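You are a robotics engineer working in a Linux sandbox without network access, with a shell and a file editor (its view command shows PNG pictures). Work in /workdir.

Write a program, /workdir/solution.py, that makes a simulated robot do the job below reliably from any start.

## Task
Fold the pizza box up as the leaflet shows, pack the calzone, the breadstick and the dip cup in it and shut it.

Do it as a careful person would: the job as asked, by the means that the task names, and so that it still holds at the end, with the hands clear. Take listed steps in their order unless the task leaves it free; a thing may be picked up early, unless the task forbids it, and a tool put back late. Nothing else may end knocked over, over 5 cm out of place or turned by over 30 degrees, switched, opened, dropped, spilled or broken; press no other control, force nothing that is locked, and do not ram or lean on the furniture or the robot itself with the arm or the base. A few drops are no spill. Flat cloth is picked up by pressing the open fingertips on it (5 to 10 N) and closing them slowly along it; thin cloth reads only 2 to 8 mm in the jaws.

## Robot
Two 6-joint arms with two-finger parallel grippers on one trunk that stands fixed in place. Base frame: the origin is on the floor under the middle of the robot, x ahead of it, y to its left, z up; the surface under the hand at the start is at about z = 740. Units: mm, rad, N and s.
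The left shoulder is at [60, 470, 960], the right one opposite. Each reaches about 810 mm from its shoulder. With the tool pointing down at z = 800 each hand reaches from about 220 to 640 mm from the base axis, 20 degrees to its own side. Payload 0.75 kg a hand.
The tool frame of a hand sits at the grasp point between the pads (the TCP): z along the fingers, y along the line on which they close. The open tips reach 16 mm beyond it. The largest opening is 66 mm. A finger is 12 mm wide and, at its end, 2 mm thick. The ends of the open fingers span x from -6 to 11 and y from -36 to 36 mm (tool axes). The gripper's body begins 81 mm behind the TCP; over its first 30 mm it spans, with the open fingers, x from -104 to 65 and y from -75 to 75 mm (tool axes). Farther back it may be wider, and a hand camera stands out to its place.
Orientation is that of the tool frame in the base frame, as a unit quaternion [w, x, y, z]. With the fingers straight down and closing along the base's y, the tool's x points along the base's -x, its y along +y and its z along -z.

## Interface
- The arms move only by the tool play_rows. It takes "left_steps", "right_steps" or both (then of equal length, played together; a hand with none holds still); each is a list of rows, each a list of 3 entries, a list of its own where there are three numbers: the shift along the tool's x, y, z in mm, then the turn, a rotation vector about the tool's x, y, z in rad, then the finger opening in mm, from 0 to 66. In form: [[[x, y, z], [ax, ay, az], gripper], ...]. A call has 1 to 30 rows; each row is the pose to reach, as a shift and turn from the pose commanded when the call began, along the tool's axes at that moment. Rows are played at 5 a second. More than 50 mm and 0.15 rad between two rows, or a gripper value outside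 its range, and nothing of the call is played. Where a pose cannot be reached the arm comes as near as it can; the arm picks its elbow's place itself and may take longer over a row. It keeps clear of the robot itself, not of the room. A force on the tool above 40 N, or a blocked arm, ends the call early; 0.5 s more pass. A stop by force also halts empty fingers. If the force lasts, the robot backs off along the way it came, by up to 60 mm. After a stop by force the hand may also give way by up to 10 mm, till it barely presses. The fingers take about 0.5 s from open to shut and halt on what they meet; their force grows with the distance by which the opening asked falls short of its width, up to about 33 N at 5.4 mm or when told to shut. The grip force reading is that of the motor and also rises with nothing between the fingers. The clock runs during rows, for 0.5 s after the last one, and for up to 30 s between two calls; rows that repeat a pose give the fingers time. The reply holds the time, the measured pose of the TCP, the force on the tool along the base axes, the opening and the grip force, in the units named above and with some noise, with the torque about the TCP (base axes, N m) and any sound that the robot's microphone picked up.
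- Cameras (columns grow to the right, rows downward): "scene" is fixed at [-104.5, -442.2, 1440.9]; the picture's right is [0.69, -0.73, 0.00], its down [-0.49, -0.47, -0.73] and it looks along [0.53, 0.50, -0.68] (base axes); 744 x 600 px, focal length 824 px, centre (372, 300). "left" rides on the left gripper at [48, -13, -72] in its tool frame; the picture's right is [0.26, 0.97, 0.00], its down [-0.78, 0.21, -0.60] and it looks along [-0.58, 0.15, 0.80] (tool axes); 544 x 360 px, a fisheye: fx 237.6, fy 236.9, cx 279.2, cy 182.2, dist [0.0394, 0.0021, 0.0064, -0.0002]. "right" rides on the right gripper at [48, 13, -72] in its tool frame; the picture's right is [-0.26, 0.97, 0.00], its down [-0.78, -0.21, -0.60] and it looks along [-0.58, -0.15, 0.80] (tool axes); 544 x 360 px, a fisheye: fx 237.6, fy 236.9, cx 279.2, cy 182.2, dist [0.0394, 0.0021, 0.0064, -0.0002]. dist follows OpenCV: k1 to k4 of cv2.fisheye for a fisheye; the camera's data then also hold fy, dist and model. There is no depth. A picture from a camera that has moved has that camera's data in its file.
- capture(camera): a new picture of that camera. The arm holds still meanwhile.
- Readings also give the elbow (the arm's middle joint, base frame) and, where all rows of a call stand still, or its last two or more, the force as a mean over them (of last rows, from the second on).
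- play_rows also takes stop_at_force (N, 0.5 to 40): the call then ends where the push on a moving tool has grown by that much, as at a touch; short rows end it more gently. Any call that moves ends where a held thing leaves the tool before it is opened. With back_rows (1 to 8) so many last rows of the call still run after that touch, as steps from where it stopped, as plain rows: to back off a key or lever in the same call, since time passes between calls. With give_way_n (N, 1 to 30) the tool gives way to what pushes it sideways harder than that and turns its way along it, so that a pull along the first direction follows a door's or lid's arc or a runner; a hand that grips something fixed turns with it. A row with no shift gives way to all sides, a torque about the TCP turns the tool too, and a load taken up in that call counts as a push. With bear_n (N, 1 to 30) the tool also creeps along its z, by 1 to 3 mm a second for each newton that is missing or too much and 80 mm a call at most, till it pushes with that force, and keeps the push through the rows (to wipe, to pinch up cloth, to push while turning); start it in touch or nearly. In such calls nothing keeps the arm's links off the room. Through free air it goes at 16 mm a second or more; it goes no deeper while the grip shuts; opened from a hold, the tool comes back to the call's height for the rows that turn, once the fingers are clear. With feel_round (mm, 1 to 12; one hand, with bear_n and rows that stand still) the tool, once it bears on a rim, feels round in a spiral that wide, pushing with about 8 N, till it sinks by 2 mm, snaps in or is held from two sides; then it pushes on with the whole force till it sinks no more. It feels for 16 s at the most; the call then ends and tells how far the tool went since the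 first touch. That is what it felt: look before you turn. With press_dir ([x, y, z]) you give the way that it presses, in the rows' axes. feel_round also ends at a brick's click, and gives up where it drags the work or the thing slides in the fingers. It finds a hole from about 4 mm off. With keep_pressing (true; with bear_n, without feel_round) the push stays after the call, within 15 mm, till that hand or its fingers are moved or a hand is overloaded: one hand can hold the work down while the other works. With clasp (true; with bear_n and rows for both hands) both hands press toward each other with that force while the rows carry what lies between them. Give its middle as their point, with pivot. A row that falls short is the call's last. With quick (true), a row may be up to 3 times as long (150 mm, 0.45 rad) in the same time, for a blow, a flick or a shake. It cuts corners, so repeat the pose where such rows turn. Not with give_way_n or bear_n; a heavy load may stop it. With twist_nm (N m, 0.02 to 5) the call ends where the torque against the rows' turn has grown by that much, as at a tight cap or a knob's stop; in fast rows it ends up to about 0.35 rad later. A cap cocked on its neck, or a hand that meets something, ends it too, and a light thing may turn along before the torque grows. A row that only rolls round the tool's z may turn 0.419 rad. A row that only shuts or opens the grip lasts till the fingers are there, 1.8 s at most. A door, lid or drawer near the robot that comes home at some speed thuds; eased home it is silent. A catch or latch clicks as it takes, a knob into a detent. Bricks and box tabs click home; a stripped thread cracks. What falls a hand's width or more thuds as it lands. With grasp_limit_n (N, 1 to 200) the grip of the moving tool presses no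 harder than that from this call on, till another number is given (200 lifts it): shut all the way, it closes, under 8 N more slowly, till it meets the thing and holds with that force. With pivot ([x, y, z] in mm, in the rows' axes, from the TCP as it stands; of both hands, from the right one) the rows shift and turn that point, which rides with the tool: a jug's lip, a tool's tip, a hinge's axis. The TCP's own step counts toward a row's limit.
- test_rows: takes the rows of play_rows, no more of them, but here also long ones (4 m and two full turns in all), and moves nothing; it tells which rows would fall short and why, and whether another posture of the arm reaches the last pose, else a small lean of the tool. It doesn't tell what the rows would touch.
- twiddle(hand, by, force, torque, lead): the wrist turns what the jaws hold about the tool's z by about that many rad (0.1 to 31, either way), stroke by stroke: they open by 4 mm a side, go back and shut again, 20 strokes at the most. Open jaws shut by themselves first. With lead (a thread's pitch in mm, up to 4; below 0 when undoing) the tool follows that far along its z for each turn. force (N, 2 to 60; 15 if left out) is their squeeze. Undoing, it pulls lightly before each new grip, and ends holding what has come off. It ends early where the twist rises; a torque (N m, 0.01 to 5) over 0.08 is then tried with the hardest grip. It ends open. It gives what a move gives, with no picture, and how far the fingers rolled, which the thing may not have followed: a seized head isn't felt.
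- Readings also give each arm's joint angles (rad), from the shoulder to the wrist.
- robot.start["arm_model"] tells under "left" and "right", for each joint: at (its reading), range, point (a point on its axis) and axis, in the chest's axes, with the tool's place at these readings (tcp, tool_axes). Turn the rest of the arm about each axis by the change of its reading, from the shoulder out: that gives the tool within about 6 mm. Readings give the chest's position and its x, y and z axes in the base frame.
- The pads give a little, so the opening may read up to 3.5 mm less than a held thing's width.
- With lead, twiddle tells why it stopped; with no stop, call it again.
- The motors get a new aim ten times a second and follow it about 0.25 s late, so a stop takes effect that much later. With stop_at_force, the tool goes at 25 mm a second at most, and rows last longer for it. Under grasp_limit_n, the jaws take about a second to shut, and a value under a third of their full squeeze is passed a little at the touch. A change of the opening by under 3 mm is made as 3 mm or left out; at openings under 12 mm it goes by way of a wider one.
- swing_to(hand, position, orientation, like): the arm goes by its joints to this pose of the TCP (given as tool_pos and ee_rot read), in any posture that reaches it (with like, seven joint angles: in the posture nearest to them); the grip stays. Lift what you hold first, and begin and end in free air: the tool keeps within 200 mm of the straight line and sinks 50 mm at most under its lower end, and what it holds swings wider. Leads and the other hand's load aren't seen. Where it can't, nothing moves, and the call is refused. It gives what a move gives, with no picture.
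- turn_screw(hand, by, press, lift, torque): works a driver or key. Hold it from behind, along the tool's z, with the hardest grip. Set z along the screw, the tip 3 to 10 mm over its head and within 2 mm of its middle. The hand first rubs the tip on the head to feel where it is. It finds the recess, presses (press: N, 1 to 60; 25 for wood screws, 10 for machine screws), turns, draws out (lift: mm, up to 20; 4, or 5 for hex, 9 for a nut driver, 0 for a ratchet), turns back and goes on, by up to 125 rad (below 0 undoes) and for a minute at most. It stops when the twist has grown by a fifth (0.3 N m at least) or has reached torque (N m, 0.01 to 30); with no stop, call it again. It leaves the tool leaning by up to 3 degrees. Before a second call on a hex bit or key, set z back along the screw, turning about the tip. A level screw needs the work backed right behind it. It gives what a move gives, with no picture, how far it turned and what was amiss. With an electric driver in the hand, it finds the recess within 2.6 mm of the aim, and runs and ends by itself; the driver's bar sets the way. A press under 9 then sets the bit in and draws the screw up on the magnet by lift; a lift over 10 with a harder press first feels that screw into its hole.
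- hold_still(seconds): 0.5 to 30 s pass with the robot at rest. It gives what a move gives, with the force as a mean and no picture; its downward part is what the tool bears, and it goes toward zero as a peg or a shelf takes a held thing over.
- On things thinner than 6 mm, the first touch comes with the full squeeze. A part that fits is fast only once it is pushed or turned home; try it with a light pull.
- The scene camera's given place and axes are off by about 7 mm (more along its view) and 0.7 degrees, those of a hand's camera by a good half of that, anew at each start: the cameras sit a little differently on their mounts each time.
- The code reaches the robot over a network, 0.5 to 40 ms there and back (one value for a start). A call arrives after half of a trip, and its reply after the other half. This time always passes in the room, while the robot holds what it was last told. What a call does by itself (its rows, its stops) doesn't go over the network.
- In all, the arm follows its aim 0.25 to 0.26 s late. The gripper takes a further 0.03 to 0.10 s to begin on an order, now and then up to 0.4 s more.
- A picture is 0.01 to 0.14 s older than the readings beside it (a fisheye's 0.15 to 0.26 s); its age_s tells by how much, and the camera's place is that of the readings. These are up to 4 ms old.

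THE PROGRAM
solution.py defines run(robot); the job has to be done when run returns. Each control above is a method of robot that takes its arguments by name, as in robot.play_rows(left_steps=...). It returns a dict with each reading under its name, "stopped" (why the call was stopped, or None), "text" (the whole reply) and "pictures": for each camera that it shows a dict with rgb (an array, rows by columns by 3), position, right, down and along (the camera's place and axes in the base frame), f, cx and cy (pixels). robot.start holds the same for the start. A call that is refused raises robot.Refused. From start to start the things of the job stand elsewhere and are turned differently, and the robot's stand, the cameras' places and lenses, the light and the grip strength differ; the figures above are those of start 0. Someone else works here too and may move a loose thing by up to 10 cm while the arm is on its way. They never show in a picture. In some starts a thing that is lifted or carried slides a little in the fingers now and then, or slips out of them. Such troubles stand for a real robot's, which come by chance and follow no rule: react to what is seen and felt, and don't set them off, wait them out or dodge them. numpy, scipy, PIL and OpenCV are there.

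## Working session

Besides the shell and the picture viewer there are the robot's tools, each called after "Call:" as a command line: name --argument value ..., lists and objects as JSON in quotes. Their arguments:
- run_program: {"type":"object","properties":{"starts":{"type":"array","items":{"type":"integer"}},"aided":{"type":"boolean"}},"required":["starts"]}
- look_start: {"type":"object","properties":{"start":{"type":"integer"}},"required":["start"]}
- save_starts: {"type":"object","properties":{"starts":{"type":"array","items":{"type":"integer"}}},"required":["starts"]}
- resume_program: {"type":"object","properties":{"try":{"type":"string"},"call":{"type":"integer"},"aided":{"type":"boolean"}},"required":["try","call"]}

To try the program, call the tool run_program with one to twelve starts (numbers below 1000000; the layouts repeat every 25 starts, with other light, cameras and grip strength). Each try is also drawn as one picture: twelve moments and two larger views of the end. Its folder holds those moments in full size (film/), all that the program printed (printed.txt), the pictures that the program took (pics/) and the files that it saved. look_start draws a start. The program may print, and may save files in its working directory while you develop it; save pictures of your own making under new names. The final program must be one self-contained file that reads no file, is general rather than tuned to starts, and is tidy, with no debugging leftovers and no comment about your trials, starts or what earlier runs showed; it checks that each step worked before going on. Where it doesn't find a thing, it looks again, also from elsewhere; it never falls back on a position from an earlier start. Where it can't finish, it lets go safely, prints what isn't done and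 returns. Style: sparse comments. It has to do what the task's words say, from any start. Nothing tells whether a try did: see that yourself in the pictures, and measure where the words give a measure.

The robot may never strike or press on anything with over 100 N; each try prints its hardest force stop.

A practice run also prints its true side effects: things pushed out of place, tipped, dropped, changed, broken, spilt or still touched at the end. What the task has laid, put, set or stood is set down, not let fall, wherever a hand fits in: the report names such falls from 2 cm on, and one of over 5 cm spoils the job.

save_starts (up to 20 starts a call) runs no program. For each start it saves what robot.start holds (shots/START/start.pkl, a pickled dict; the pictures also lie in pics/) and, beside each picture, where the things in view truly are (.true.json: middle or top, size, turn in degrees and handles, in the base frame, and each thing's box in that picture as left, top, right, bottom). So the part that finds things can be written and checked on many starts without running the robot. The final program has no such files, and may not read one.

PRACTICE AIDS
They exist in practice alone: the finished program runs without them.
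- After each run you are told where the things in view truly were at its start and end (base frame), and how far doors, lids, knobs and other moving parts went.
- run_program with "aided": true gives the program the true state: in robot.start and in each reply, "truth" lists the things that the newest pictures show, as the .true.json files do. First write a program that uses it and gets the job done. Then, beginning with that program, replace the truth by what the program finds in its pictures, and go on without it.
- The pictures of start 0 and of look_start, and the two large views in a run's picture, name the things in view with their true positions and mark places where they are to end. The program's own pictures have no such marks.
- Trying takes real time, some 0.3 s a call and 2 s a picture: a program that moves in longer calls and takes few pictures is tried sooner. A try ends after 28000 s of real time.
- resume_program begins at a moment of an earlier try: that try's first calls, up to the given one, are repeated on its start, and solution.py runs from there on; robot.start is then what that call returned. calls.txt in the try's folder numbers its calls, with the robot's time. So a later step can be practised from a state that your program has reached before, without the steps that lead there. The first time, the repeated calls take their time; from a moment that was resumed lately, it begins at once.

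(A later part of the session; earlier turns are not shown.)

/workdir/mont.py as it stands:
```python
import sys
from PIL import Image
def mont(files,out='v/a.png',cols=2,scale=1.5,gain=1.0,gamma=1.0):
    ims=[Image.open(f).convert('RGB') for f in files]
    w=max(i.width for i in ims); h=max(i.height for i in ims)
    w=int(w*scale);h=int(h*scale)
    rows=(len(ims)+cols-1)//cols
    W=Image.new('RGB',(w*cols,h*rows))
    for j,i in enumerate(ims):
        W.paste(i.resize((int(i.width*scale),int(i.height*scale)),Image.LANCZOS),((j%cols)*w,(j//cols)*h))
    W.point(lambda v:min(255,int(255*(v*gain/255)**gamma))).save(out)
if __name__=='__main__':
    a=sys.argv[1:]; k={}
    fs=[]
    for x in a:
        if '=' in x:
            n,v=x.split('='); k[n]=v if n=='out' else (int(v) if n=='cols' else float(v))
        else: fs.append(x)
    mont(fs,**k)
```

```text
truly, at the end (base frame, mm): pizza box back wall middle [387.0, 184.0, 767.0], turned to 87.6 degrees (shut 90.0, open 0.0); pizza box lid middle [385.0, 99.0, 791.0], turned to 93.3 degrees (shut 90.0, open 0.0); pizza box left lid wing middle [303.0, 98.0, 771.0], turned to 89.4 degrees (shut 90.0, open 0.0); pizza box left side middle [298.0, 94.0, 767.0], turned to 89.4 degrees (shut 90.0, open 0.0); pizza box right side middle [472.0, 89.0, 767.0], turned to 89.4 degrees (shut 90.0, open 0.0); scrap tray middle [320.0, 810.0, 751.0], turned -90.0 degrees; serving board middle [453.0, -92.0, 745.0], turned 105.0 degrees
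truly, parts that move: pizza box right back ear turns from 90 (shut) to 0 (open) degrees: 0 at the start, -77.8 to 140.9 on the way, 89.5 at the end; pizza box right side turns from 90 (shut) to 0 (open) degrees: 0 at the start, 0 to 162.6 on the way, 89.4 at the end; pizza box back wall turns from 90 (shut) to 0 (open) degrees: -0 at the start, -1.7 to 90.5 on the way, 87.6 at the end; pizza box right lid wing turns from 90 (shut) to 0 (open) degrees: 0 at the start, 0 to 172 on the way, 89.2 at the end; pizza box lid turns from 90 (shut) to 0 (open) degrees: 0 at the start, -1.5 to 93.3 on the way, 93.3 at the end; pizza box right front ear turns from 90 (shut) to 0 (open) degrees: -0 at the start, -77.5 to 149 on the way, 89.6 at the end; pizza box front wall turns from 90 (shut) to 0 (open) degrees: -0 at the start, -6.3 to 90.5 on the way, 89.5 at the end; pizza box left back ear turns from 90 (shut) to 0 (open) degrees: 0 at the start, -78.8 to 142.3 on the way, 89.5 at the end
The box is folded, packed and shut.

start 317: the program ran to its end; ended at 1366 s after 598 calls; force stops 0; side effects: none; picture: runs/097_start317/film.png
truly, at the start (base frame, mm): pizza box middle [393.0, 79.0, 741.0], turned 10.0 degrees; calzone middle [401.0, -242.0, 761.0], turned -85.0 degrees; pizza box inside top [393.0, 81.0, 743.0], turned 10.0 degrees; breadstick middle [486.0, -245.0, 760.0], turned -98.0 degrees; dip cup middle [566.0, -248.0, 762.0], turned -82.0 degrees; pizza box back wall middle [373.0, 195.0, 741.0], turned to -0.0 degrees (shut 90.0, open 0.0); serving board middle [486.0, -245.0, 745.0], turned -92.0 degrees; pizza box right side middle [504.0, 98.0, 741.0], turned to 0.0 degrees (shut 90.0, open 0.0); pizza box left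 side middle [283.0, 60.0, 741.0], turned to 0.0 degrees (shut 90.0, open 0.0); pizza box right back ear middle [484.0, 213.0, 741.0], turned to 0.0 degrees (shut 90.0, open 0.0); pizza box left back ear middle [263.0, 175.0, 741.0], turned to 0.0 degrees (shut 90.0, open 0.0); pizza box front wall middle [413.0, -37.0, 741.0], turned to -0.0 degrees (shut 90.0, open 0.0); pizza box wall top middle [418.0, -65.0, 741.0], turned to -0.0 degrees (shut 90.0, open 0.0); pizza box right front ear middle [523.0, -18.0, 741.0], turned to -0.0 degrees (shut 90.0, open 0.0); pizza box left front ear middle [303.0, -56.0, 741.0], turned to -0.0 degrees (shut 90.0, open 0.0); pizza box lid middle [355.0, 305.0, 741.0], turned to 0.0 degrees (shut 90.0, open 0.0)
truly, at the end (base frame, mm): scrap tray middle [320.0, 660.0, 751.0], turned -90.0 degrees; pizza box back wall middle [378.0, 188.0, 767.0], turned to 87.6 degrees (shut 90.0, open 0.0); serving board middle [486.0, -245.0, 745.0], turned -92.0 degrees; pizza box lid middle [377.0, 103.0, 792.0], turned to 93.0 degrees (shut 90.0, open 0.0); pizza box left lid wing middle [295.0, 101.0, 772.0], turned to 88.8 degrees (shut 90.0, open 0.0); pizza box left side middle [290.0, 97.0, 767.0], turned to 89.5 degrees (shut 90.0, open 0.0); pizza box right lid wing middle [460.0, 99.0, 772.0], turned to 87.9 degrees (shut 90.0, open 0.0); pizza box right side middle [464.0, 95.0, 767.0], turned to 89.3 degrees (shut 90.0, open 0.0)
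truly, parts that move: pizza box back wall turns from 90 (shut) to 0 (open) degrees: -0 at the start, -1.9 to 90.5 on the way, 87.6 at the end; pizza box right side turns from 90 (shut) to 0 (open) degrees: 0 at the start, 0 to 162.9 on the way, 89.3 at the end; pizza box left side turns from 90 (shut) to 0 (open) degrees: 0 at the start, 0 to 163.3 on the way, 89.5 at the end; pizza box right back ear turns from 90 (shut) to 0 (open) degrees: 0 at the start, -78.7 to 141.2 on the way, 89.5 at the end; pizza box left back ear turns from 90 (shut) to 0 (open) degrees: 0 at the start, -78.8 to 143.7 on the way, 89.4 at the end; pizza box front wall turns from 90 (shut) to 0 (open) degrees: -0 at the start, -6.3 to 90.5 on the way, 89.5 at the end; pizza box wall top turns from 90 (shut) to 0 (open) degrees: -0 at the start, -0.1 to 97.3 on the way, 83.7 at the end; pizza box right front ear turns from 90 (shut) to 0 (open) degrees: -0 at the start, -78.3 to 143.9 on the way, 89.6 at the end
The box is folded, packed and shut.

start 318: the program ran to its end; ended at 1221 s after 555 calls; force stops 1, the hardest at 40 N; side effects: none; picture: runs/097_start318/film.png
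truly, at the start (base frame, mm): pizza box middle [390.0, 94.0, 741.0], turned -2.0 degrees; calzone middle [570.0, -267.0, 761.0], turned 95.0 degrees; pizza box inside top [390.0, 96.0, 743.0], turned -2.0 degrees; breadstick middle [485.0, -264.0, 760.0], turned 82.0 degrees; dip cup middle [405.0, -262.0, 762.0], turned 98.0 degrees; pizza box left side middle [278.0, 98.0, 741.0], turned to 0.0 degrees (shut 90.0, open 0.0); pizza box front wall middle [387.0, -23.0, 741.0], turned to -0.0 degrees (shut 90.0, open 0.0); serving board middle [485.0, -264.0, 745.0], turned 88.0 degrees; pizza box left front ear middle [275.0, -20.0, 741.0], turned to -0.0 degrees (shut 90.0, open 0.0); pizza box back wall middle [394.0, 211.0, 741.0], turned to -0.0 degrees (shut 90.0, open 0.0); pizza box left back ear middle [282.0, 214.0, 741.0], turned to 0.0 degrees (shut 90.0, open 0.0); pizza box wall top middle [386.0, -52.0, 741.0], turned to -0.0 degrees (shut 90.0, open 0.0); pizza box right side middle [503.0, 91.0, 741.0], turned to 0.0 degrees (shut 90.0, open 0.0); pizza box inner wall middle [385.0, -80.0, 741.0], turned to 0.0 degrees (shut 90.0, open 0.0); pizza box right front ear middle [499.0, -27.0, 741.0], turned to -0.0 degrees (shut 90.0, open 0.0); pizza box right back ear middle [506.0, 208.0, 741.0], turned to 0.0 degrees (shut 90.0, open 0.0)
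truly, at the end (base frame, mm): scrap tray middle [370.0, 660.0, 751.0], turned -90.0 degrees; serving board middle [485.0, -264.0, 745.0], turned 88.0 degrees; pizza box back wall middle [383.0, 192.0, 767.0], turned to 87.5 degrees (shut 90.0, open 0.0); pizza box right back ear middle [442.0, 188.0, 767.0], turned to 89.4 degrees (shut 90.0, open 0.0); pizza box lid middle [383.0, 107.0, 792.0], turned to 93.1 degrees (shut 90.0, open 0.0); pizza box left lid wing middle [301.0, 104.0, 772.0], turned to 88.7 degrees (shut 90.0, open 0.0); pizza box left side middle [296.0, 100.0, 767.0], turned to 89.4 degrees (shut 90.0, open 0.0); pizza box right lid wing middle [465.0, 103.0, 772.0], turned to 88.7 degrees (shut 90.0, open 0.0); pizza box right side middle [470.0, 99.0, 767.0], turned to 89.3 degrees (shut 90.0, open 0.0)
truly, parts that move: pizza box left side turns from 90 (shut) to 0 (open) degrees: 0 at the start, 0 to 163.2 on the way, 89.4 at the end; pizza box front wall turns from 90 (shut) to 0 (open) degrees: -0 at the start, -7 to 90.5 on the way, 89.4 at the end; pizza box left front ear turns from 90 (shut) to 0 (open) degrees: -0 at the start, -78.8 to 143.4 on the way, 89.6 at the end; pizza box back wall turns from 90 (shut) to 0 (open) degrees: -0 at the start, -1.9 to 90.5 on the way, 87.5 at the end; pizza box left back ear turns from 90 (shut) to 0 (open) degrees: 0 at the start, -78.8 to 143 on the way, 89.4 at the end; pizza box wall top turns from 90 (shut) to 0 (open) degrees: -0 at the start, -0.1 to 95 on the way, 90.7 at the end; pizza box right side turns from 90 (shut) to 0 (open) degrees: 0 at the start, 0 to 162.7 on the way, 89.3 at the end; pizza box inner wall turns from 90 (shut) to 0 (open) degrees: 0 at the start, 0 to 110.1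 on the way, 88.5 at the end
The box is folded, packed and shut.

start 319: the program ran to its end; ended at 1362 s after 628 calls; force stops 2, the hardest at 40 N; side effects: none; picture: runs/097_start319/film.png
truly, at the start (base frame, mm): pizza box middle [398.0, 120.0, 741.0], turned 6.0 degrees; calzone middle [407.0, -257.0, 761.0], turned -42.0 degrees; pizza box inside top [398.0, 122.0, 743.0], turned 6.0 degrees; breadstick middle [471.0, -201.0, 760.0], turned -55.0 degrees; dip cup middle [531.0, -148.0, 762.0], turned -39.0 degrees; serving board middle [471.0, -201.0, 745.0], turned -49.0 degrees; pizza box inner wall middle [415.0, -54.0, 741.0], turned to 0.0 degrees (shut 90.0, open 0.0); pizza box wall top middle [412.0, -26.0, 741.0], turned to -0.0 degrees (shut 90.0, open 0.0); pizza box left side middle [287.0, 109.0, 741.0], turned to 0.0 degrees (shut 90.0, open 0.0); pizza box left front ear middle [298.0, -8.0, 741.0], turned to -0.0 degrees (shut 90.0, open 0.0); pizza box front wall middle [409.0, 3.0, 741.0], turned to -0.0 degrees (shut 90.0, open 0.0); pizza box left back ear middle [275.0, 225.0, 741.0], turned to 0.0 degrees (shut 90.0, open 0.0); pizza box right front ear middle [521.0, 14.0, 741.0], turned to -0.0 degrees (shut 90.0, open 0.0); pizza box back wall middle [387.0, 237.0, 741.0], turned to -0.0 degrees (shut 90.0, open 0.0); pizza box right side middle [510.0, 131.0, 741.0], turned to 0.0 degrees (shut 90.0, open 0.0); pizza box left lid wing middle [274.0, 342.0, 741.0], turned to 0.0 degrees (shut 90.0, open 0.0)
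truly, at the end (base frame, mm): scrap tray middle [320.0, 660.0, 751.0], turned -90.0 degrees; pizza box left back ear middle [327.0, 181.0, 767.0], turned to 89.4 degrees (shut 90.0, open 0.0); pizza box back wall middle [385.0, 184.0, 767.0], turned to 87.5 degrees (shut 90.0, open 0.0); serving board middle [471.0, -201.0, 745.0], turned -49.0 degrees; pizza box lid middle [384.0, 99.0, 792.0], turned to 93.0 degrees (shut 90.0, open 0.0); pizza box left lid wing middle [302.0, 96.0, 772.0], turned to 89.0 degrees (shut 90.0, open 0.0); pizza box left side middle [298.0, 92.0, 767.0], turned to 89.4 degrees (shut 90.0, open 0.0); pizza box right lid wing middle [467.0, 95.0, 772.0], turned to 88.9 degrees (shut 90.0, open 0.0); pizza box right side middle [471.0, 91.0, 767.0], turned to 89.4 degrees (shut 90.0, open 0.0)
truly, parts that move: pizza box inner wall turns from 90 (shut) to 0 (open) degrees: 0 at the start, 0 to 100.6 on the way, 87.8 at the end; pizza box wall top turns from 90 (shut) to 0 (open) degrees: -0 at the start, -0.2 to 96.9 on the way, 91.4 at the end; pizza box left side turns from 90 (shut) to 0 (open) degrees: 0 at the start, 0 to 163.3 on the way, 89.4 at the end; pizza box left front ear turns from 90 (shut) to 0 (open) degrees: -0 at the start, -78.8 to 143.1 on the way, 89.6 at the end; pizza box front wall turns from 90 (shut) to 0 (open) degrees: -0 at the start, -5.4 to 90.5 on the way, 89.4 at the end; pizza box left back ear turns from 90 (shut) to 0 (open) degrees: 0 at the start, -78.8 to 142.8 on the way, 89.4 at the end; pizza box right front ear turns from 90 (shut) to 0 (open) degrees: -0 at the start, -69.3 to 143.6 on the way, 89.6 at the end; pizza box back wall turns from 90 (shut) to 0 (open) degrees: -0 at the start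, -1.8 to 90.5 on the way, 87.5 at the end
The box is folded, packed and shut.

start 320: the program ran to its end; ended at 1243 s after 559 calls; force stops 0; side effects: none; picture: runs/097_start320/film.png
truly, at the start (base frame, mm): pizza box middle [389.0, 149.0, 741.0], turned -12.0 degrees; calzone middle [540.0, -218.0, 761.0], turned 67.0 degrees; pizza box inside top [390.0, 151.0, 743.0], turned -12.0 degrees; breadstick middle [466.0, -176.0, 760.0], turned 54.0 degrees; dip cup middle [396.0, -137.0, 762.0], turned 70.0 degrees; serving board middle [466.0, -176.0, 745.0], turned 60.0 degrees; pizza box left side middle [280.0, 173.0, 741.0], turned to 0.0 degrees (shut 90.0, open 0.0); pizza box inner wall middle [353.0, -22.0, 741.0], turned to 0.0 degrees (shut 90.0, open 0.0); pizza box left front ear middle [255.0, 58.0, 741.0], turned to -0.0 degrees (shut 90.0, open 0.0); pizza box front wall middle [365.0, 35.0, 741.0], turned to -0.0 degrees (shut 90.0, open 0.0); pizza box wall top middle [359.0, 6.0, 741.0], turned to -0.0 degrees (shut 90.0, open 0.0); pizza box left back ear middle [304.0, 287.0, 741.0], turned to 0.0 degrees (shut 90.0, open 0.0); pizza box back wall middle [414.0, 264.0, 741.0], turned to -0.0 degrees (shut 90.0, open 0.0); pizza box right front ear middle [474.0, 11.0, 741.0], turned to -0.0 degrees (shut 90.0, open 0.0); pizza box right side middle [499.0, 126.0, 741.0], turned to 0.0 degrees (shut 90.0, open 0.0); pizza box right back ear middle [523.0, 240.0, 741.0], turned to 0.0 degrees (shut 90.0, open 0.0)
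truly, at the end (base frame, mm): pizza box back wall middle [367.0, 191.0, 767.0], turned to 87.6 degrees (shut 90.0, open 0.0); scrap tray middle [370.0, 710.0, 751.0], turned -90.0 degrees; serving board middle [466.0, -176.0, 745.0], turned 60.0 degrees; pizza box lid middle [372.0, 105.0, 791.0], turned to 93.2 degrees (shut 90.0, open 0.0); pizza box left lid wing middle [290.0, 97.0, 771.0], turned to 88.4 degrees (shut 90.0, open 0.0); pizza box left side middle [286.0, 92.0, 767.0], turned to 89.4 degrees (shut 90.0, open 0.0); pizza box right lid wing middle [455.0, 108.0, 771.0], turned to 88.5 degrees (shut 90.0, open 0.0); pizza box right side middle [460.0, 104.0, 767.0], turned to 89.4 degrees (shut 90.0, open 0.0)
truly, parts that move: pizza box left side turns from 90 (shut) to 0 (open) degrees: 0 at the start, 0 to 163.5 on the way, 89.4 at the end; pizza box inner wall turns from 90 (shut) to 0 (open) degrees: 0 at the start, 0 to 110.2 on the way, 88.2 at the end; pizza box left front ear turns from 90 (shut) to 0 (open) degrees: -0 at the start, -78.8 to 143.2 on the way, 89.6 at the end; pizza box front wall turns from 90 (shut) to 0 (open) degrees: -0 at the start, -4.9 to 90.5 on the way, 89.4 at the end; pizza box wall top turns from 90 (shut) to 0 (open) degrees: -0 at the start, -0.1 to 96.8 on the way, 91 at the end; pizza box left back ear turns from 90 (shut) to 0 (open) degrees: 0 at the start, -78.8 to 142.9 on the way, 89.4 at the end; pizza box back wall turns from 90 (shut) to 0 (open) degrees: -0 at the start, -1.9 to 90.5 on the way, 87.6 at the end; pizza box right front ear turns from 90 (shut) to 0 (open) degrees: -0 at the start, -70.6 to 143.1 on the way, 89.6 at the end
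The box is folded, packed and shut.

start 321: the program ran to its end; ended at 1442 s after 632 calls; force stops 1, the hardest at 40 N; side effects: none; picture: runs/097_start321/film.png
truly, at the start (base frame, mm): pizza box middle [435.0, 245.0, 741.0], turned -33.0 degrees; calzone middle [571.0, -77.0, 761.0], turned 101.0 degrees; pizza box inside top [436.0, 246.0, 743.0], turned -33.0 degrees; breadstick middle [486.0, -83.0, 760.0], turned 88.0 degrees; dip cup middle [407.0, -88.0, 762.0], turned 104.0 degrees; serving board middle [486.0, -83.0, 745.0], turned 94.0 degrees; pizza box inner wall middle [340.0, 99.0, 741.0], turned to 0.0 degrees (shut 90.0, open 0.0); pizza box wall top middle [355.0, 122.0, 741.0], turned to -0.0 degrees (shut 90.0, open 0.0); pizza box left front ear middle [277.0, 208.0, 741.0], turned to -0.0 degrees (shut 90.0, open 0.0); pizza box right front ear middle [465.0, 85.0, 741.0], turned to -0.0 degrees (shut 90.0, open 0.0); pizza box front wall middle [371.0, 147.0, 741.0], turned to -0.0 degrees (shut 90.0, open 0.0); pizza box left side middle [342.0, 306.0, 741.0], turned to 0.0 degrees (shut 90.0, open 0.0); pizza box right side middle [529.0, 183.0, 741.0], turned to 0.0 degrees (shut 90.0, open 0.0); pizza box left back ear middle [406.0, 404.0, 741.0], turned to 0.0 degrees (shut 90.0, open 0.0); pizza box back wall middle [500.0, 343.0, 741.0], turned to -0.0 degrees (shut 90.0, open 0.0); pizza box right back ear middle [593.0, 281.0, 741.0], turned to 0.0 degrees (shut 90.0, open 0.0)
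truly, at the end (base frame, mm): pizza box back wall middle [388.0, 186.0, 767.0], turned to 87.6 degrees (shut 90.0, open 0.0); pizza box lid middle [388.0, 101.0, 789.0], turned to 94.4 degrees (shut 90.0, open 0.0); pizza box left side middle [301.0, 93.0, 767.0], turned to 89.9 degrees (shut 90.0, open 0.0); pizza box right lid wing middle [470.0, 98.0, 769.0], turned to 88.9 degrees (shut 90.0, open 0.0); pizza box right side middle [475.0, 94.0, 767.0], turned to 89.6 degrees (shut 90.0, open 0.0); serving board middle [487.0, -83.0, 745.0], turned 94.0 degrees
truly, parts that move: pizza box inner wall turns from 90 (shut) to 0 (open) degrees: 0 at the start, 0 to 110.5 on the way, 88.5 at the end; pizza box wall top turns from 90 (shut) to 0 (open) degrees: -0 at the start, -0.1 to 96.7 on the way, 90.7 at the end; pizza box left front ear turns from 90 (shut) to 0 (open) degrees: -0 at the start, -78.8 to 143.1 on the way, 89.6 at the end; pizza box right front ear turns from 90 (shut) to 0 (open) degrees: -0 at the start, -78.7 to 142.9 on the way, 89.6 at the end; pizza box front wall turns from 90 (shut) to 0 (open) degrees: -0 at the start, -5.8 to 90.5 on the way, 89.4 at the end; pizza box left side turns from 90 (shut) to 0 (open) degrees: 0 at the start, 0 to 163.3 on the way, 89.9 at the end; pizza box right side turns from 90 (shut) to 0 (open) degrees: 0 at the start, 0 to 162.9 on the way, 89.6 at the end; pizza box left back ear turns from 90 (shut) to 0 (open) degrees: 0 at the start, -78.8 to 150.5 on the way, 89.5 at the end
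The box is folded, packed and shut.
```

View /workdir/runs/097_start311/film.png

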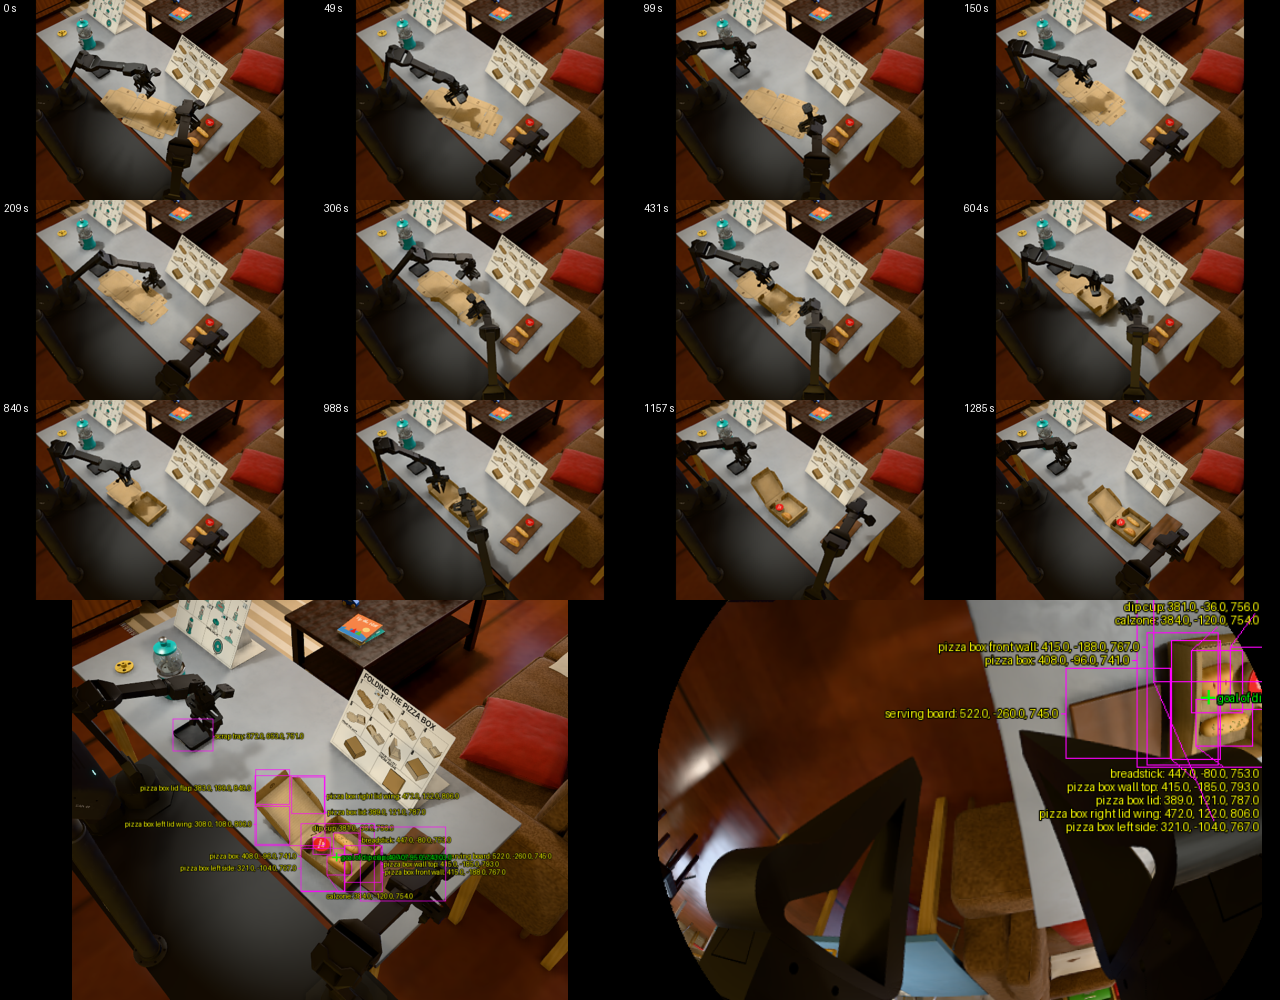

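```bash
cd /workdir; tail -62 runs/097_start311/calls.txt | cut -c1-160; ls runs/097_start311/pics/*.png | tail -14 | xargs -n1 basename | tr '\n' ' '; ls runs/097_start311/film
```

```text
503 1150.1 s play_rows
504 1151.3 s play_rows
505 1153.3 s play_rows
506 1153.3 s capture
507 1157.4 s play_rows
508 1157.4 s capture
509 1159.9 s play_rows
510 1159.9 s capture
511 1161.3 s play_rows
512 1162.6 s play_rows
513 1163.3 s play_rows
514 1164.0 s play_rows
515 1166.8 s play_rows
516 1172.3 s play_rows
517 1173.4 s play_rows
518 1174.7 s play_rows
519 1176.0 s play_rows
520 1177.8 s play_rows
521 1178.9 s play_rows
522 1181.0 s play_rows
523 1181.0 s capture
524 1182.5 s play_rows
525 1182.5 s capture
526 1187.1 s play_rows
527 1187.1 s capture
528 1193.7 s play_rows
529 1193.7 s capture
530 1199.4 s play_rows
531 1199.4 s capture
532 1200.8 s play_rows
533 1202.4 s play_rows
534 1209.0 s play_rows
535 1210.3 s play_rows
536 1216.4 s play_rows
537 1218.7 s play_rows
538 1222.6 s play_rows
539 1224.4 s play_rows
540 1225.5 s play_rows
541 1226.4 s play_rows
542 1227.5 s play_rows
543 1228.7 s play_rows
544 1229.8 s play_rows
545 1230.5 s play_rows
546 1231.4 s play_rows
547 1232.2 s play_rows
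548 1233.1 s play_rows
549 1235.1 s play_rows
550 1237.0 s play_rows
551 1238.7 s play_rows
552 1243.2 s play_rows
553 1247.4 s play_rows
554 1250.9 s play_rows
555 1250.9 s capture
556 1256.9 s play_rows
557 1256.9 s capture
558 1264.8 s play_rows
559 1264.8 s capture
560 1274.3 s play_rows
561 1275.4 s play_rows
562 1275.4 s capture
563 1277.4 s play_rows
564 1284.5 s play_rows
544_right.png 546_right.png 559_right.png 562_right.png 564_right.png 577_right.png 579_right.png 581_left.png 583_left.png 585_right.png 610_left.png 612_left.png 614_left.png 617_left.png 00_0s.png
01_49s.png
02_99s.png
03_150s.png
04_209s.png
05_306s.png
06_431s.png
07_604s.png
08_840s.png
09_988s.png
10_1157s.png
11_1285s.png
```

```bash
cd /workdir && p=runs/097_start311/pics && python3 mont.py $p/579_right.png $p/581_left.png $p/583_left.png $p/585_right.png $p/610_left.png $p/612_left.png $p/614_left.png $p/617_left.png cols=3 scale=1.0 gamma=0.8; sed -n 1429,1487p solution.py; cat mk.sh; wc -l src/*.py
```

```text
    def press_front(self, arm, across, force, tilts, later=()):
        """Press on the front wall's top; returns the way back."""
        def steps(R):
            step = corner(apply(self.box.place, [across, -88, 54]), R, 30)
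            return [step.moved(Z * 25 - 50 * R[:, 2]), step] + [Step(step.T, 30, box=box) for box in later]

        ways = [(abs(tilt - tilts[0]) / 60, leaning(self.box.yaw - 90, tilt, roll)) for tilt in tilts for roll in (0, 180)]
        way = self.plan(arm, ways, steps, "press the front wall", DOUBLE_WALL, NOTHING)
        self.make_room(arm, steps(way))
        above, step, *_ = self.approach(arm, steps, way)
        self.go(arm, above, step.moved(Z * 8))
        self.go(arm, step, step.moved(push=-Z * force), pace=5)
        return [step.moved(), step.moved(Z * 6 - 40 * way[:, 2]), above]

    def lift_lid(self, arm):
        """Lift the lid by a wing, close to the back wall so that the wall's crease is the one that gives."""
        def at(way, back, width=0):
            lean, sign = way
            bent = self.box.bent({"back": back, "near wing": 90})
            spot = apply(bent.frame("near wing"), PANELS["near wing"].point(207, 24, CARD / 2))
            step = finger(spot, bent.place[:3, :3] @ turn(X * rad(back - lean)) @ axes(-Z, sign * X), width)
            step.box = bent
            return step

        def steps(way):
            start, end = at(way, self.box.angles["back"], 22), at(way, 22, 22)
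            return [start.moved(Z * 55), start, at(way, 55), end, end.moved(-55 * end.T[:3, 2])]

        ways = [(abs(lean - 25) / 50, (lean, sign)) for lean in (15, 25, 35) for sign in (1, -1)]
        way = self.plan_held(arm, ways, steps, "lift the lid", ["near wing"], FLOOR_SPOTS)
        above, start, _, end, away = self.approach(arm, steps, way)
        self.go(arm, above, start, pace=15)
        self.take_card(arm, 25)
        self.expect({"back": 11})
        self.go(arm, *[at(way, a) for a in (10, 20, 30, 42, 55, 42, 30, 22)], pace=12)
        self.do({arm: [end] * 2 + arm.line([end, away])})

    def raise_back(self, arm):
        """From behind, push the back wall upright and the lid over far enough to break its crease."""
        first, bent = self.box.angles["back"], self.box.angles["lid"]

        def at(way, back, lid=bent, clear=0):
            heading, side = way
            step = against(self.box.bent({"back": back, "lid": lid}), "lid", 0, 152, leaning(self.box.yaw + heading, 46, 90 * side))
            return step.moved(clear * self.box.place[:3, 1])

        def steps(way):
            start, end = at(way, first, clear=35), at(way, 37, 11, 35)
            return [start.moved(Z * 70), start, at(way, first), at(way, 55), at(way, 90), at(way, 90, 32), end, end.moved(Z * 70)]

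        ways = [((heading - 90) / 60, (heading, side)) for heading in (90, 105, 120) for side in (1, -1)]
        way = self.plan_held(arm, ways, steps, "raise the back wall", ["flap", "lid"], FLOOR_SPOTS, [self.box.bent({"back": 90, "lid": 32})])
        above, start, *_, end, away = self.approach(arm, steps, way)
        self.go(arm, above, start, pace=15)
        path = [at(way, a) for a in np.linspace(first, 90, 7)] + [at(way, 90, a) for a in (12, 24, 36)]
        self.expect({"back": 36, "lid": 10})
        self.go(arm, *path, *[at(way, b, l) for b, l in ((78, 28), (66, 22), (54, 16), (42, 11))], pace=15)
        self.go(arm, end, away)

#!/bin/bash
# ./mk.sh [LAST=n] [run call step]  -> dev build, optionally resuming
cd /workdir; for f in kin2 box2 arm view eyes ops job dev2; do cat src/$f.py; echo; echo; done > solution.py
if [[ $1 == LAST=* ]]; then echo $1 >> solution.py; shift; fi
if [ -n "$1" ]; then python3 - "$@" >> solution.py <<'P'
import sys,pickle,zlib,base64
run,call,step=sys.argv[1],int(sys.argv[2]),int(sys.argv[3])
f=open(f'/workdir/runs/{run}/states.pkl','rb')
while True:
    s=pickle.load(f)
    if s['calls']==call: break
print('RESUME=',repr((base64.b64encode(zlib.compress(pickle.dumps(s))).decode(),step)))
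P
fi
python3 -m py_compile solution.py
   316 src/arm.py
    88 src/box.py
   145 src/box2.py
    47 src/dev.py
   180 src/dev2.py
    20 src/e1.py
    16 src/e10.py
     8 src/e11.py
    13 src/e12.py
    22 src/e13.py
     7 src/e14.py
    16 src/e15.py
    33 src/e16.py
     7 src/e17.py
    13 src/e18.py
    26 src/e19.py
    37 src/e2.py
     9 src/e20.py
    19 src/e21.py
     5 src/e22.py
     4 src/e23.py
     6 src/e24.py
     5 src/e25.py
    14 src/e26.py
     9 src/e27.py
     9 src/e28.py
     8 src/e29.py
    25 src/e3.py
     8 src/e30.py
    11 src/e31.py
     8 src/e32.py
     5 src/e33.py
    19 src/e4.py
    35 src/e40.py
    22 src/e41.py
    23 src/e42.py
    24 src/e5.py
    27 src/e6.py
    51 src/e7.py
    19 src/e8.py
     5 src/e9.py
   215 src/eyes.py
   195 src/f1.py
   226 src/job.py
   117 src/kin.py
   112 src/kin2.py
     9 src/main.py
    76 src/motion0.py
   139 src/motion1.py
   187 src/motion2.py
   625 src/ops.py
   485 src/ops_old.py
   189 src/view.py
  3939 total
```

View /workdir/v/a.png

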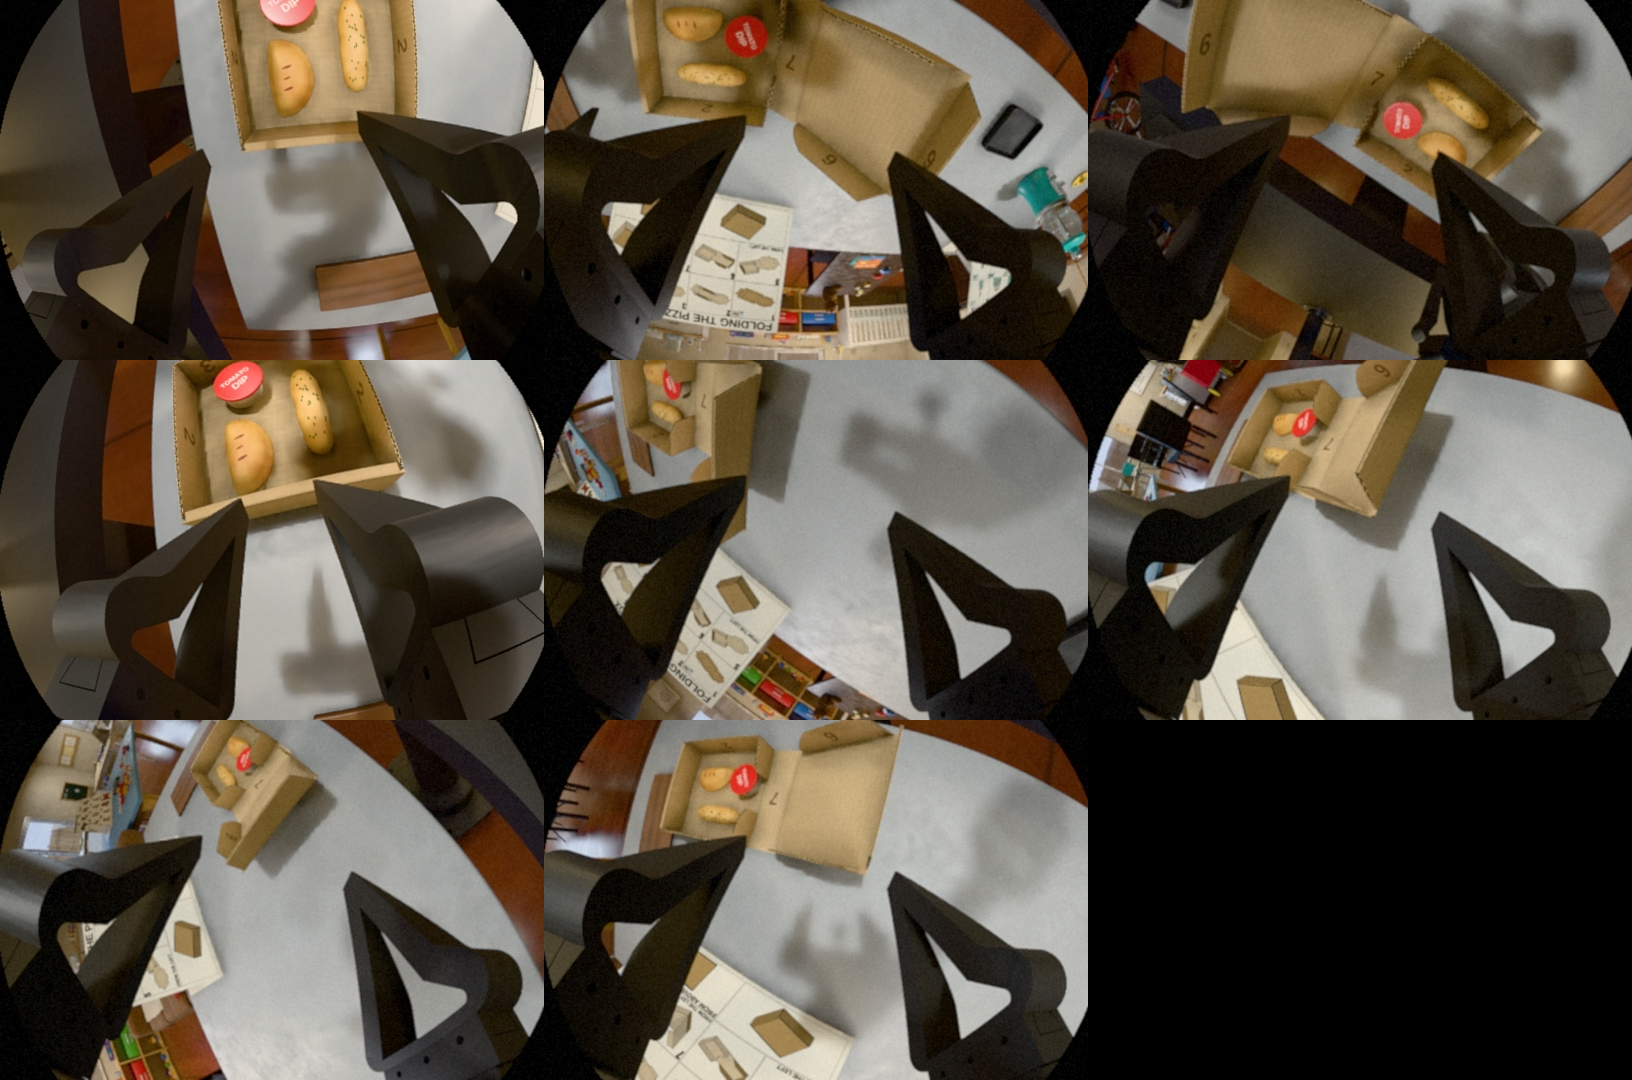

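```bash
cd /workdir && cat src/dev2.py; cat lg.sh; cat > solution.py <<'P'
def run(robot):
    s = robot.start
    for k in ("left_tool_pos", "left_wrist_force", "right_tool_pos", "right_wrist_force", "right_width", "stopped"):
        print(k, s.get(k))
    r = robot.capture(camera="scene")
    for t in r["truth"]:
        print(str(t)[:130])
    robot.capture(camera="right")
    robot.capture(camera="left")
P
```

```text
import pickle, sys, time
np.set_printoptions(suppress=True, precision=1, linewidth=200)
TRUE_NAMES = {"front wall": "front", "wall top": "top", "inner wall": "inner", "back wall": "back", "lid flap": "flap"}
SHORT = {name: "".join(w[0] for w in name.split()) if " " in name else name[:2] for name in CREASES}


class Dev:
    """Logging and comparison with the truth; not part of the final program."""

    def __init__(self, robot):
        self.T, self._old, self.views, self.calls, self.t0 = {}, {}, [], 0, time.time()
        self.file = open("log.txt", "w", buffering=1)
        super().__init__(robot)
        self.note(robot.start); self.changes()

    def say(self, *a):
        print(*a, file=self.file)

    def note(self, r):
        self.T.update({t["name"].replace("pizza box", "").strip(): t for t in r.get("truth", [])})

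    def true_box(self):
        b = self.T.get("")
        if b is None: return self.box
        return Box(pose([b["centre"][0], b["centre"][1], 740], turn(Z * rad(b["yaw"]))),
                   {TRUE_NAMES.get(n, n).replace("left", "near").replace("right", "far").replace("lid wing", "wing"): t["now"] for n, t in self.T.items() if "now" in t})

    def changes(self):
        if "" not in self.T: return ""
        b = self.true_box()
        now = {"@": f"{b.place[0, 3]:.0f},{b.place[1, 3]:.0f},{b.yaw:.0f}" + (f" tilt{self.T['']['tilt']}" if self.T[""]["tilt"] else "")} | {SHORT[n]: f"{a + 0:.0f}".replace("-0", "0") for n, a in b.angles.items() if n != "base"}
        for n in ("calzone", "breadstick", "dip cup", "serving board"):
            if n in self.T: now[n[:3]] = str([int(v) for v in self.T[n]["centre"]] + [int(self.T[n]["yaw"]), int(self.T[n]["tilt"])]).replace(" ", "")
        old, self._old = self._old, now
        return " ".join(f"{k}={v}" for k, v in now.items() if old.get(k, "0") != v)

    def where(self):
        f, names = sys._getframe(2), []
        while f and len(names) < 1:
            if f.f_code.co_name not in ("go", "do", "grip", "play", "rise", "take", "where", "snap", "view", "travel", "approach", "track", "<lambda>", "recover", "anchor"): names.append(f"{f.f_code.co_name}:{f.f_lineno}")
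            f = f.f_back
        return "<".join(names)

    def take(self, r):
        super().take(r)
        self.note(r); self.calls += 1
        for h in (self.left, self.right): h.squeeze = r[h.name + "_gripper_force"]
        if r["stopped"]: self.say("  STOP", self.where(), str(r["stopped"])[:110], self.left.force.round(), self.right.force.round())
        odd = {key: v for key, v in r.items() if "reach" in key or "hear" in key}
        if odd: self.say("  ODD", str(odd)[:160])

    def play(self, plans, **k):
        ok = super().play(plans, **k)
        if sys._getframe(1).f_code.co_name != "travel":
            self.say(f"  {self.calls} {self.where()}", *[f"{h.name[0].upper()} e{(apply(h.at, h.step.point) - apply(h.step.T, h.step.point)).round().astype(int).tolist()} F{h.force.round().astype(int).tolist()} w{h.width:.1f}/{h.squeeze:.0f}".replace(", ", ",") for h in plans], self.changes())
        return ok

    def go(self, arm, *goals, **k):
        if sys._getframe(1).f_code.co_name in globals().get("SPLIT", ()):
            for goal in goals: super().go(arm, goal, **k)
        else: super().go(arm, *goals, **k)

    def snap(self, arm):
        if self.calls > globals().get("MAXCALL", 9999): raise SystemExit
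        r = self.robot.capture(camera=arm.name); self.note(r); self.calls += 1
        v = View(r["pictures"][arm.name], arm, self.other(arm))
        o = self.other(arm)
        v.log = dict(call=self.calls, where=self.where(), hand=arm.name, lens=v.lens | {"rgb": cv2.imencode(".png", v.lens["rgb"])[1]},
                     arms={h.name: dict(q=h.q, raw=h.raw, width=h.width, offset=h.offset, mount=h.mount) for h in (arm, o)},
                     box=(self.box.place, dict(self.box.angles)), true=(self.true_box().place, self.true_box().angles), T=dict(self.T), fixed=dict(self.fixed), tracks=[])
        with open("views.pkl", "ab") as f: pickle.dump(v.log, f)
        return v

    def compare(self, box, names=()):
        t = self.true_box()
        return f"d={(box.place[:2, 3] - t.place[:2, 3]).round().astype(int).tolist()} {box.yaw - t.yaw:.0f} ".replace(", ", ",") + " ".join(f"{SHORT[n]}={box.angles[n]:.0f}/{t.angles[n]:.0f}" for n in CREASES if n in names or abs(box.angles[n] - t.angles[n]) > 7)

    def track(self, views, creases={}, shift=4, yaw=1.5):
        fit, view = super().track(views, creases, shift, yaw), views[-1]
        with open("views.pkl", "ab") as f: pickle.dump(dict(track=(self.calls, creases, shift, yaw)), f)
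        self.say(f"{self.calls} {self.where()} {view.arm.name[0]} {fit.hits}/{fit.shown} s{100 * fit.stray:.0f}", self.compare(fit.box, [n for n in creases if creases[n] > 10]))
        return fit

    def adjust(self, sights):
        m = super().adjust(sights)
        self.last_adjust = f"{len(sights)} misfit {m:.1f} " + self.compare(self.box)
        self.say(self.calls, "cal", sights[-1][0].arm.name[0], sights[-1][1].hits, self.last_adjust)
        return m

    def calibrate(self):
        super().calibrate()
        for h in (self.left, self.right): self.say(h.name, (h.offset * 100).round(1).tolist(), h.mount[:3].round(1).tolist(), deg(h.mount[3:]).round(1).tolist())
        self.say("edge", self.edge)
        pickle.dump(self.bare, open("bare.pkl", "wb"))
        print("cal", self.last_adjust, "edge", self.edge)

    def find_food(self, view, *a):
        found = super().find_food(view, *a)
        self.say(self.calls, "food", *[f"{n[:3]} d={(it.foot - [*self.T[n]['centre'][:2], self.T[n]['foot_top_z'][0]]).round(1).tolist()} h={(it.heading - self.T[n]['yaw'] + 90) % 180 - 90:.0f} m{it.misfit:.2f}" if n in self.T else n for n, it in found.items()])
        return found

    def until(self, what, done, act, look, tries=5):
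        def logged():
            if self.calls > globals().get("MAXCALL", 9999): raise SystemExit
            self.say("==", what, "call", self.calls, "t", int(time.time() - self.t0))
            self.save()
            try:
                act()
            except Stuck as e:
                self.say("!!", type(e).__name__, e); print("!!", self.calls, what, e)
                raise
        super().until(what, done, logged, look, tries)

    def plan(self, arm, ways, steps_of, what, *a, **k):
        way = super().plan(arm, ways, steps_of, what, *a, **k)
        self.say("  plan", what, [w for w in (way if isinstance(way, tuple) else [way]) if np.ndim(w) < 2], *["stacked" for w in (way if isinstance(way, tuple) else []) if np.ndim(w) == 2 and abs(w[2, 1]) > .1])
        return way

    def withdraw(self):
        self.say("!! withdraw", sys.exc_info()[1])
        super().withdraw()

    def drag(self, goal, *a):
        self.say("== drag to", goal[:2, 3].round(), "call", self.calls)
        try:
            super().drag(goal, *a)
        except Stuck as e:
            self.say("!!", type(e).__name__, e)
            raise

    def carry(self, goal, *a):
        self.say("== carry to", goal[:2, 3].round(), a[0].name, a[1], "call", self.calls)
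        try:
            super().carry(goal, *a)
        except Stuck as e:
            self.say("!!", type(e).__name__, e)
            raise

    KEEP = "handled tall packed bare edge things loose fixed card_yellow ideal behind clicks calls T".split()

    def save(self):
        state = {k: getattr(self, k) for k in self.KEEP} | {"box": (self.box.place, self.box.angles)}
        for h in (self.left, self.right):
            state[h.name] = {k: v for k, v in vars(h).items() if k not in ("chain", "step")} | {"step": vars(h.step) | {"box": None}}
        with open("states.pkl", "ab") as f: pickle.dump(state, f)

    def restore(self, state):
        for k in self.KEEP: setattr(self, k, state.get(k, getattr(self, k)))
        self.seen = self.box = Box(*state["box"])
        for h in (self.left, self.right):
            vars(h).update({k: v for k, v in state[h.name].items() if k != "step"}); h.step = Step(**state[h.name]["step"])


class G(Dev, Job):
    pass


def run(robot, state=None, first=0, last=99):
    if "RESUME" in globals():
        import base64, zlib
        state, first = pickle.loads(zlib.decompress(base64.b64decode(RESUME[0]))), RESUME[1]
        robot.start.setdefault("pictures", {})
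        for h in ("left", "right"): robot.start["pictures"].setdefault(h, {"position": np.zeros(3)})
    g = G(robot)
    import cProfile; prof = cProfile.Profile()
    if "PROFILE" in globals(): prof.enable()
    if state: g.restore(state); g.changes()
    try:
        for i, (step, what) in list(enumerate(STEPS))[first:globals().get("LAST", 99)]:
            g.say("######", i, what, "call", g.calls)
            if i: g.save()
            trouble = g.attempt(step)
            if trouble: raise Stuck(trouble)
        g.withdraw()
        print("ALL DONE")
    except (Stuck, SystemExit) as e:
        print("STUCK in", what, e); g.say("STUCK", e)
    g._old = {}
    if "PROFILE" in globals(): prof.disable(); prof.dump_stats("prof.out")
    print(g.calls, "calls", int(time.time() - g.t0), "s", g.changes())
#!/bin/bash
# ./lg.sh [run] : compact log
cd /workdir; d=${1:-$(ls -d runs/* | tail -1 | xargs basename)}; cut -c1-${W:-170} runs/$d/log.txt | grep -vE "^[0-9]+ cal " | sed -E 's/([a-z_]+):[0-9]+/\1/'
```

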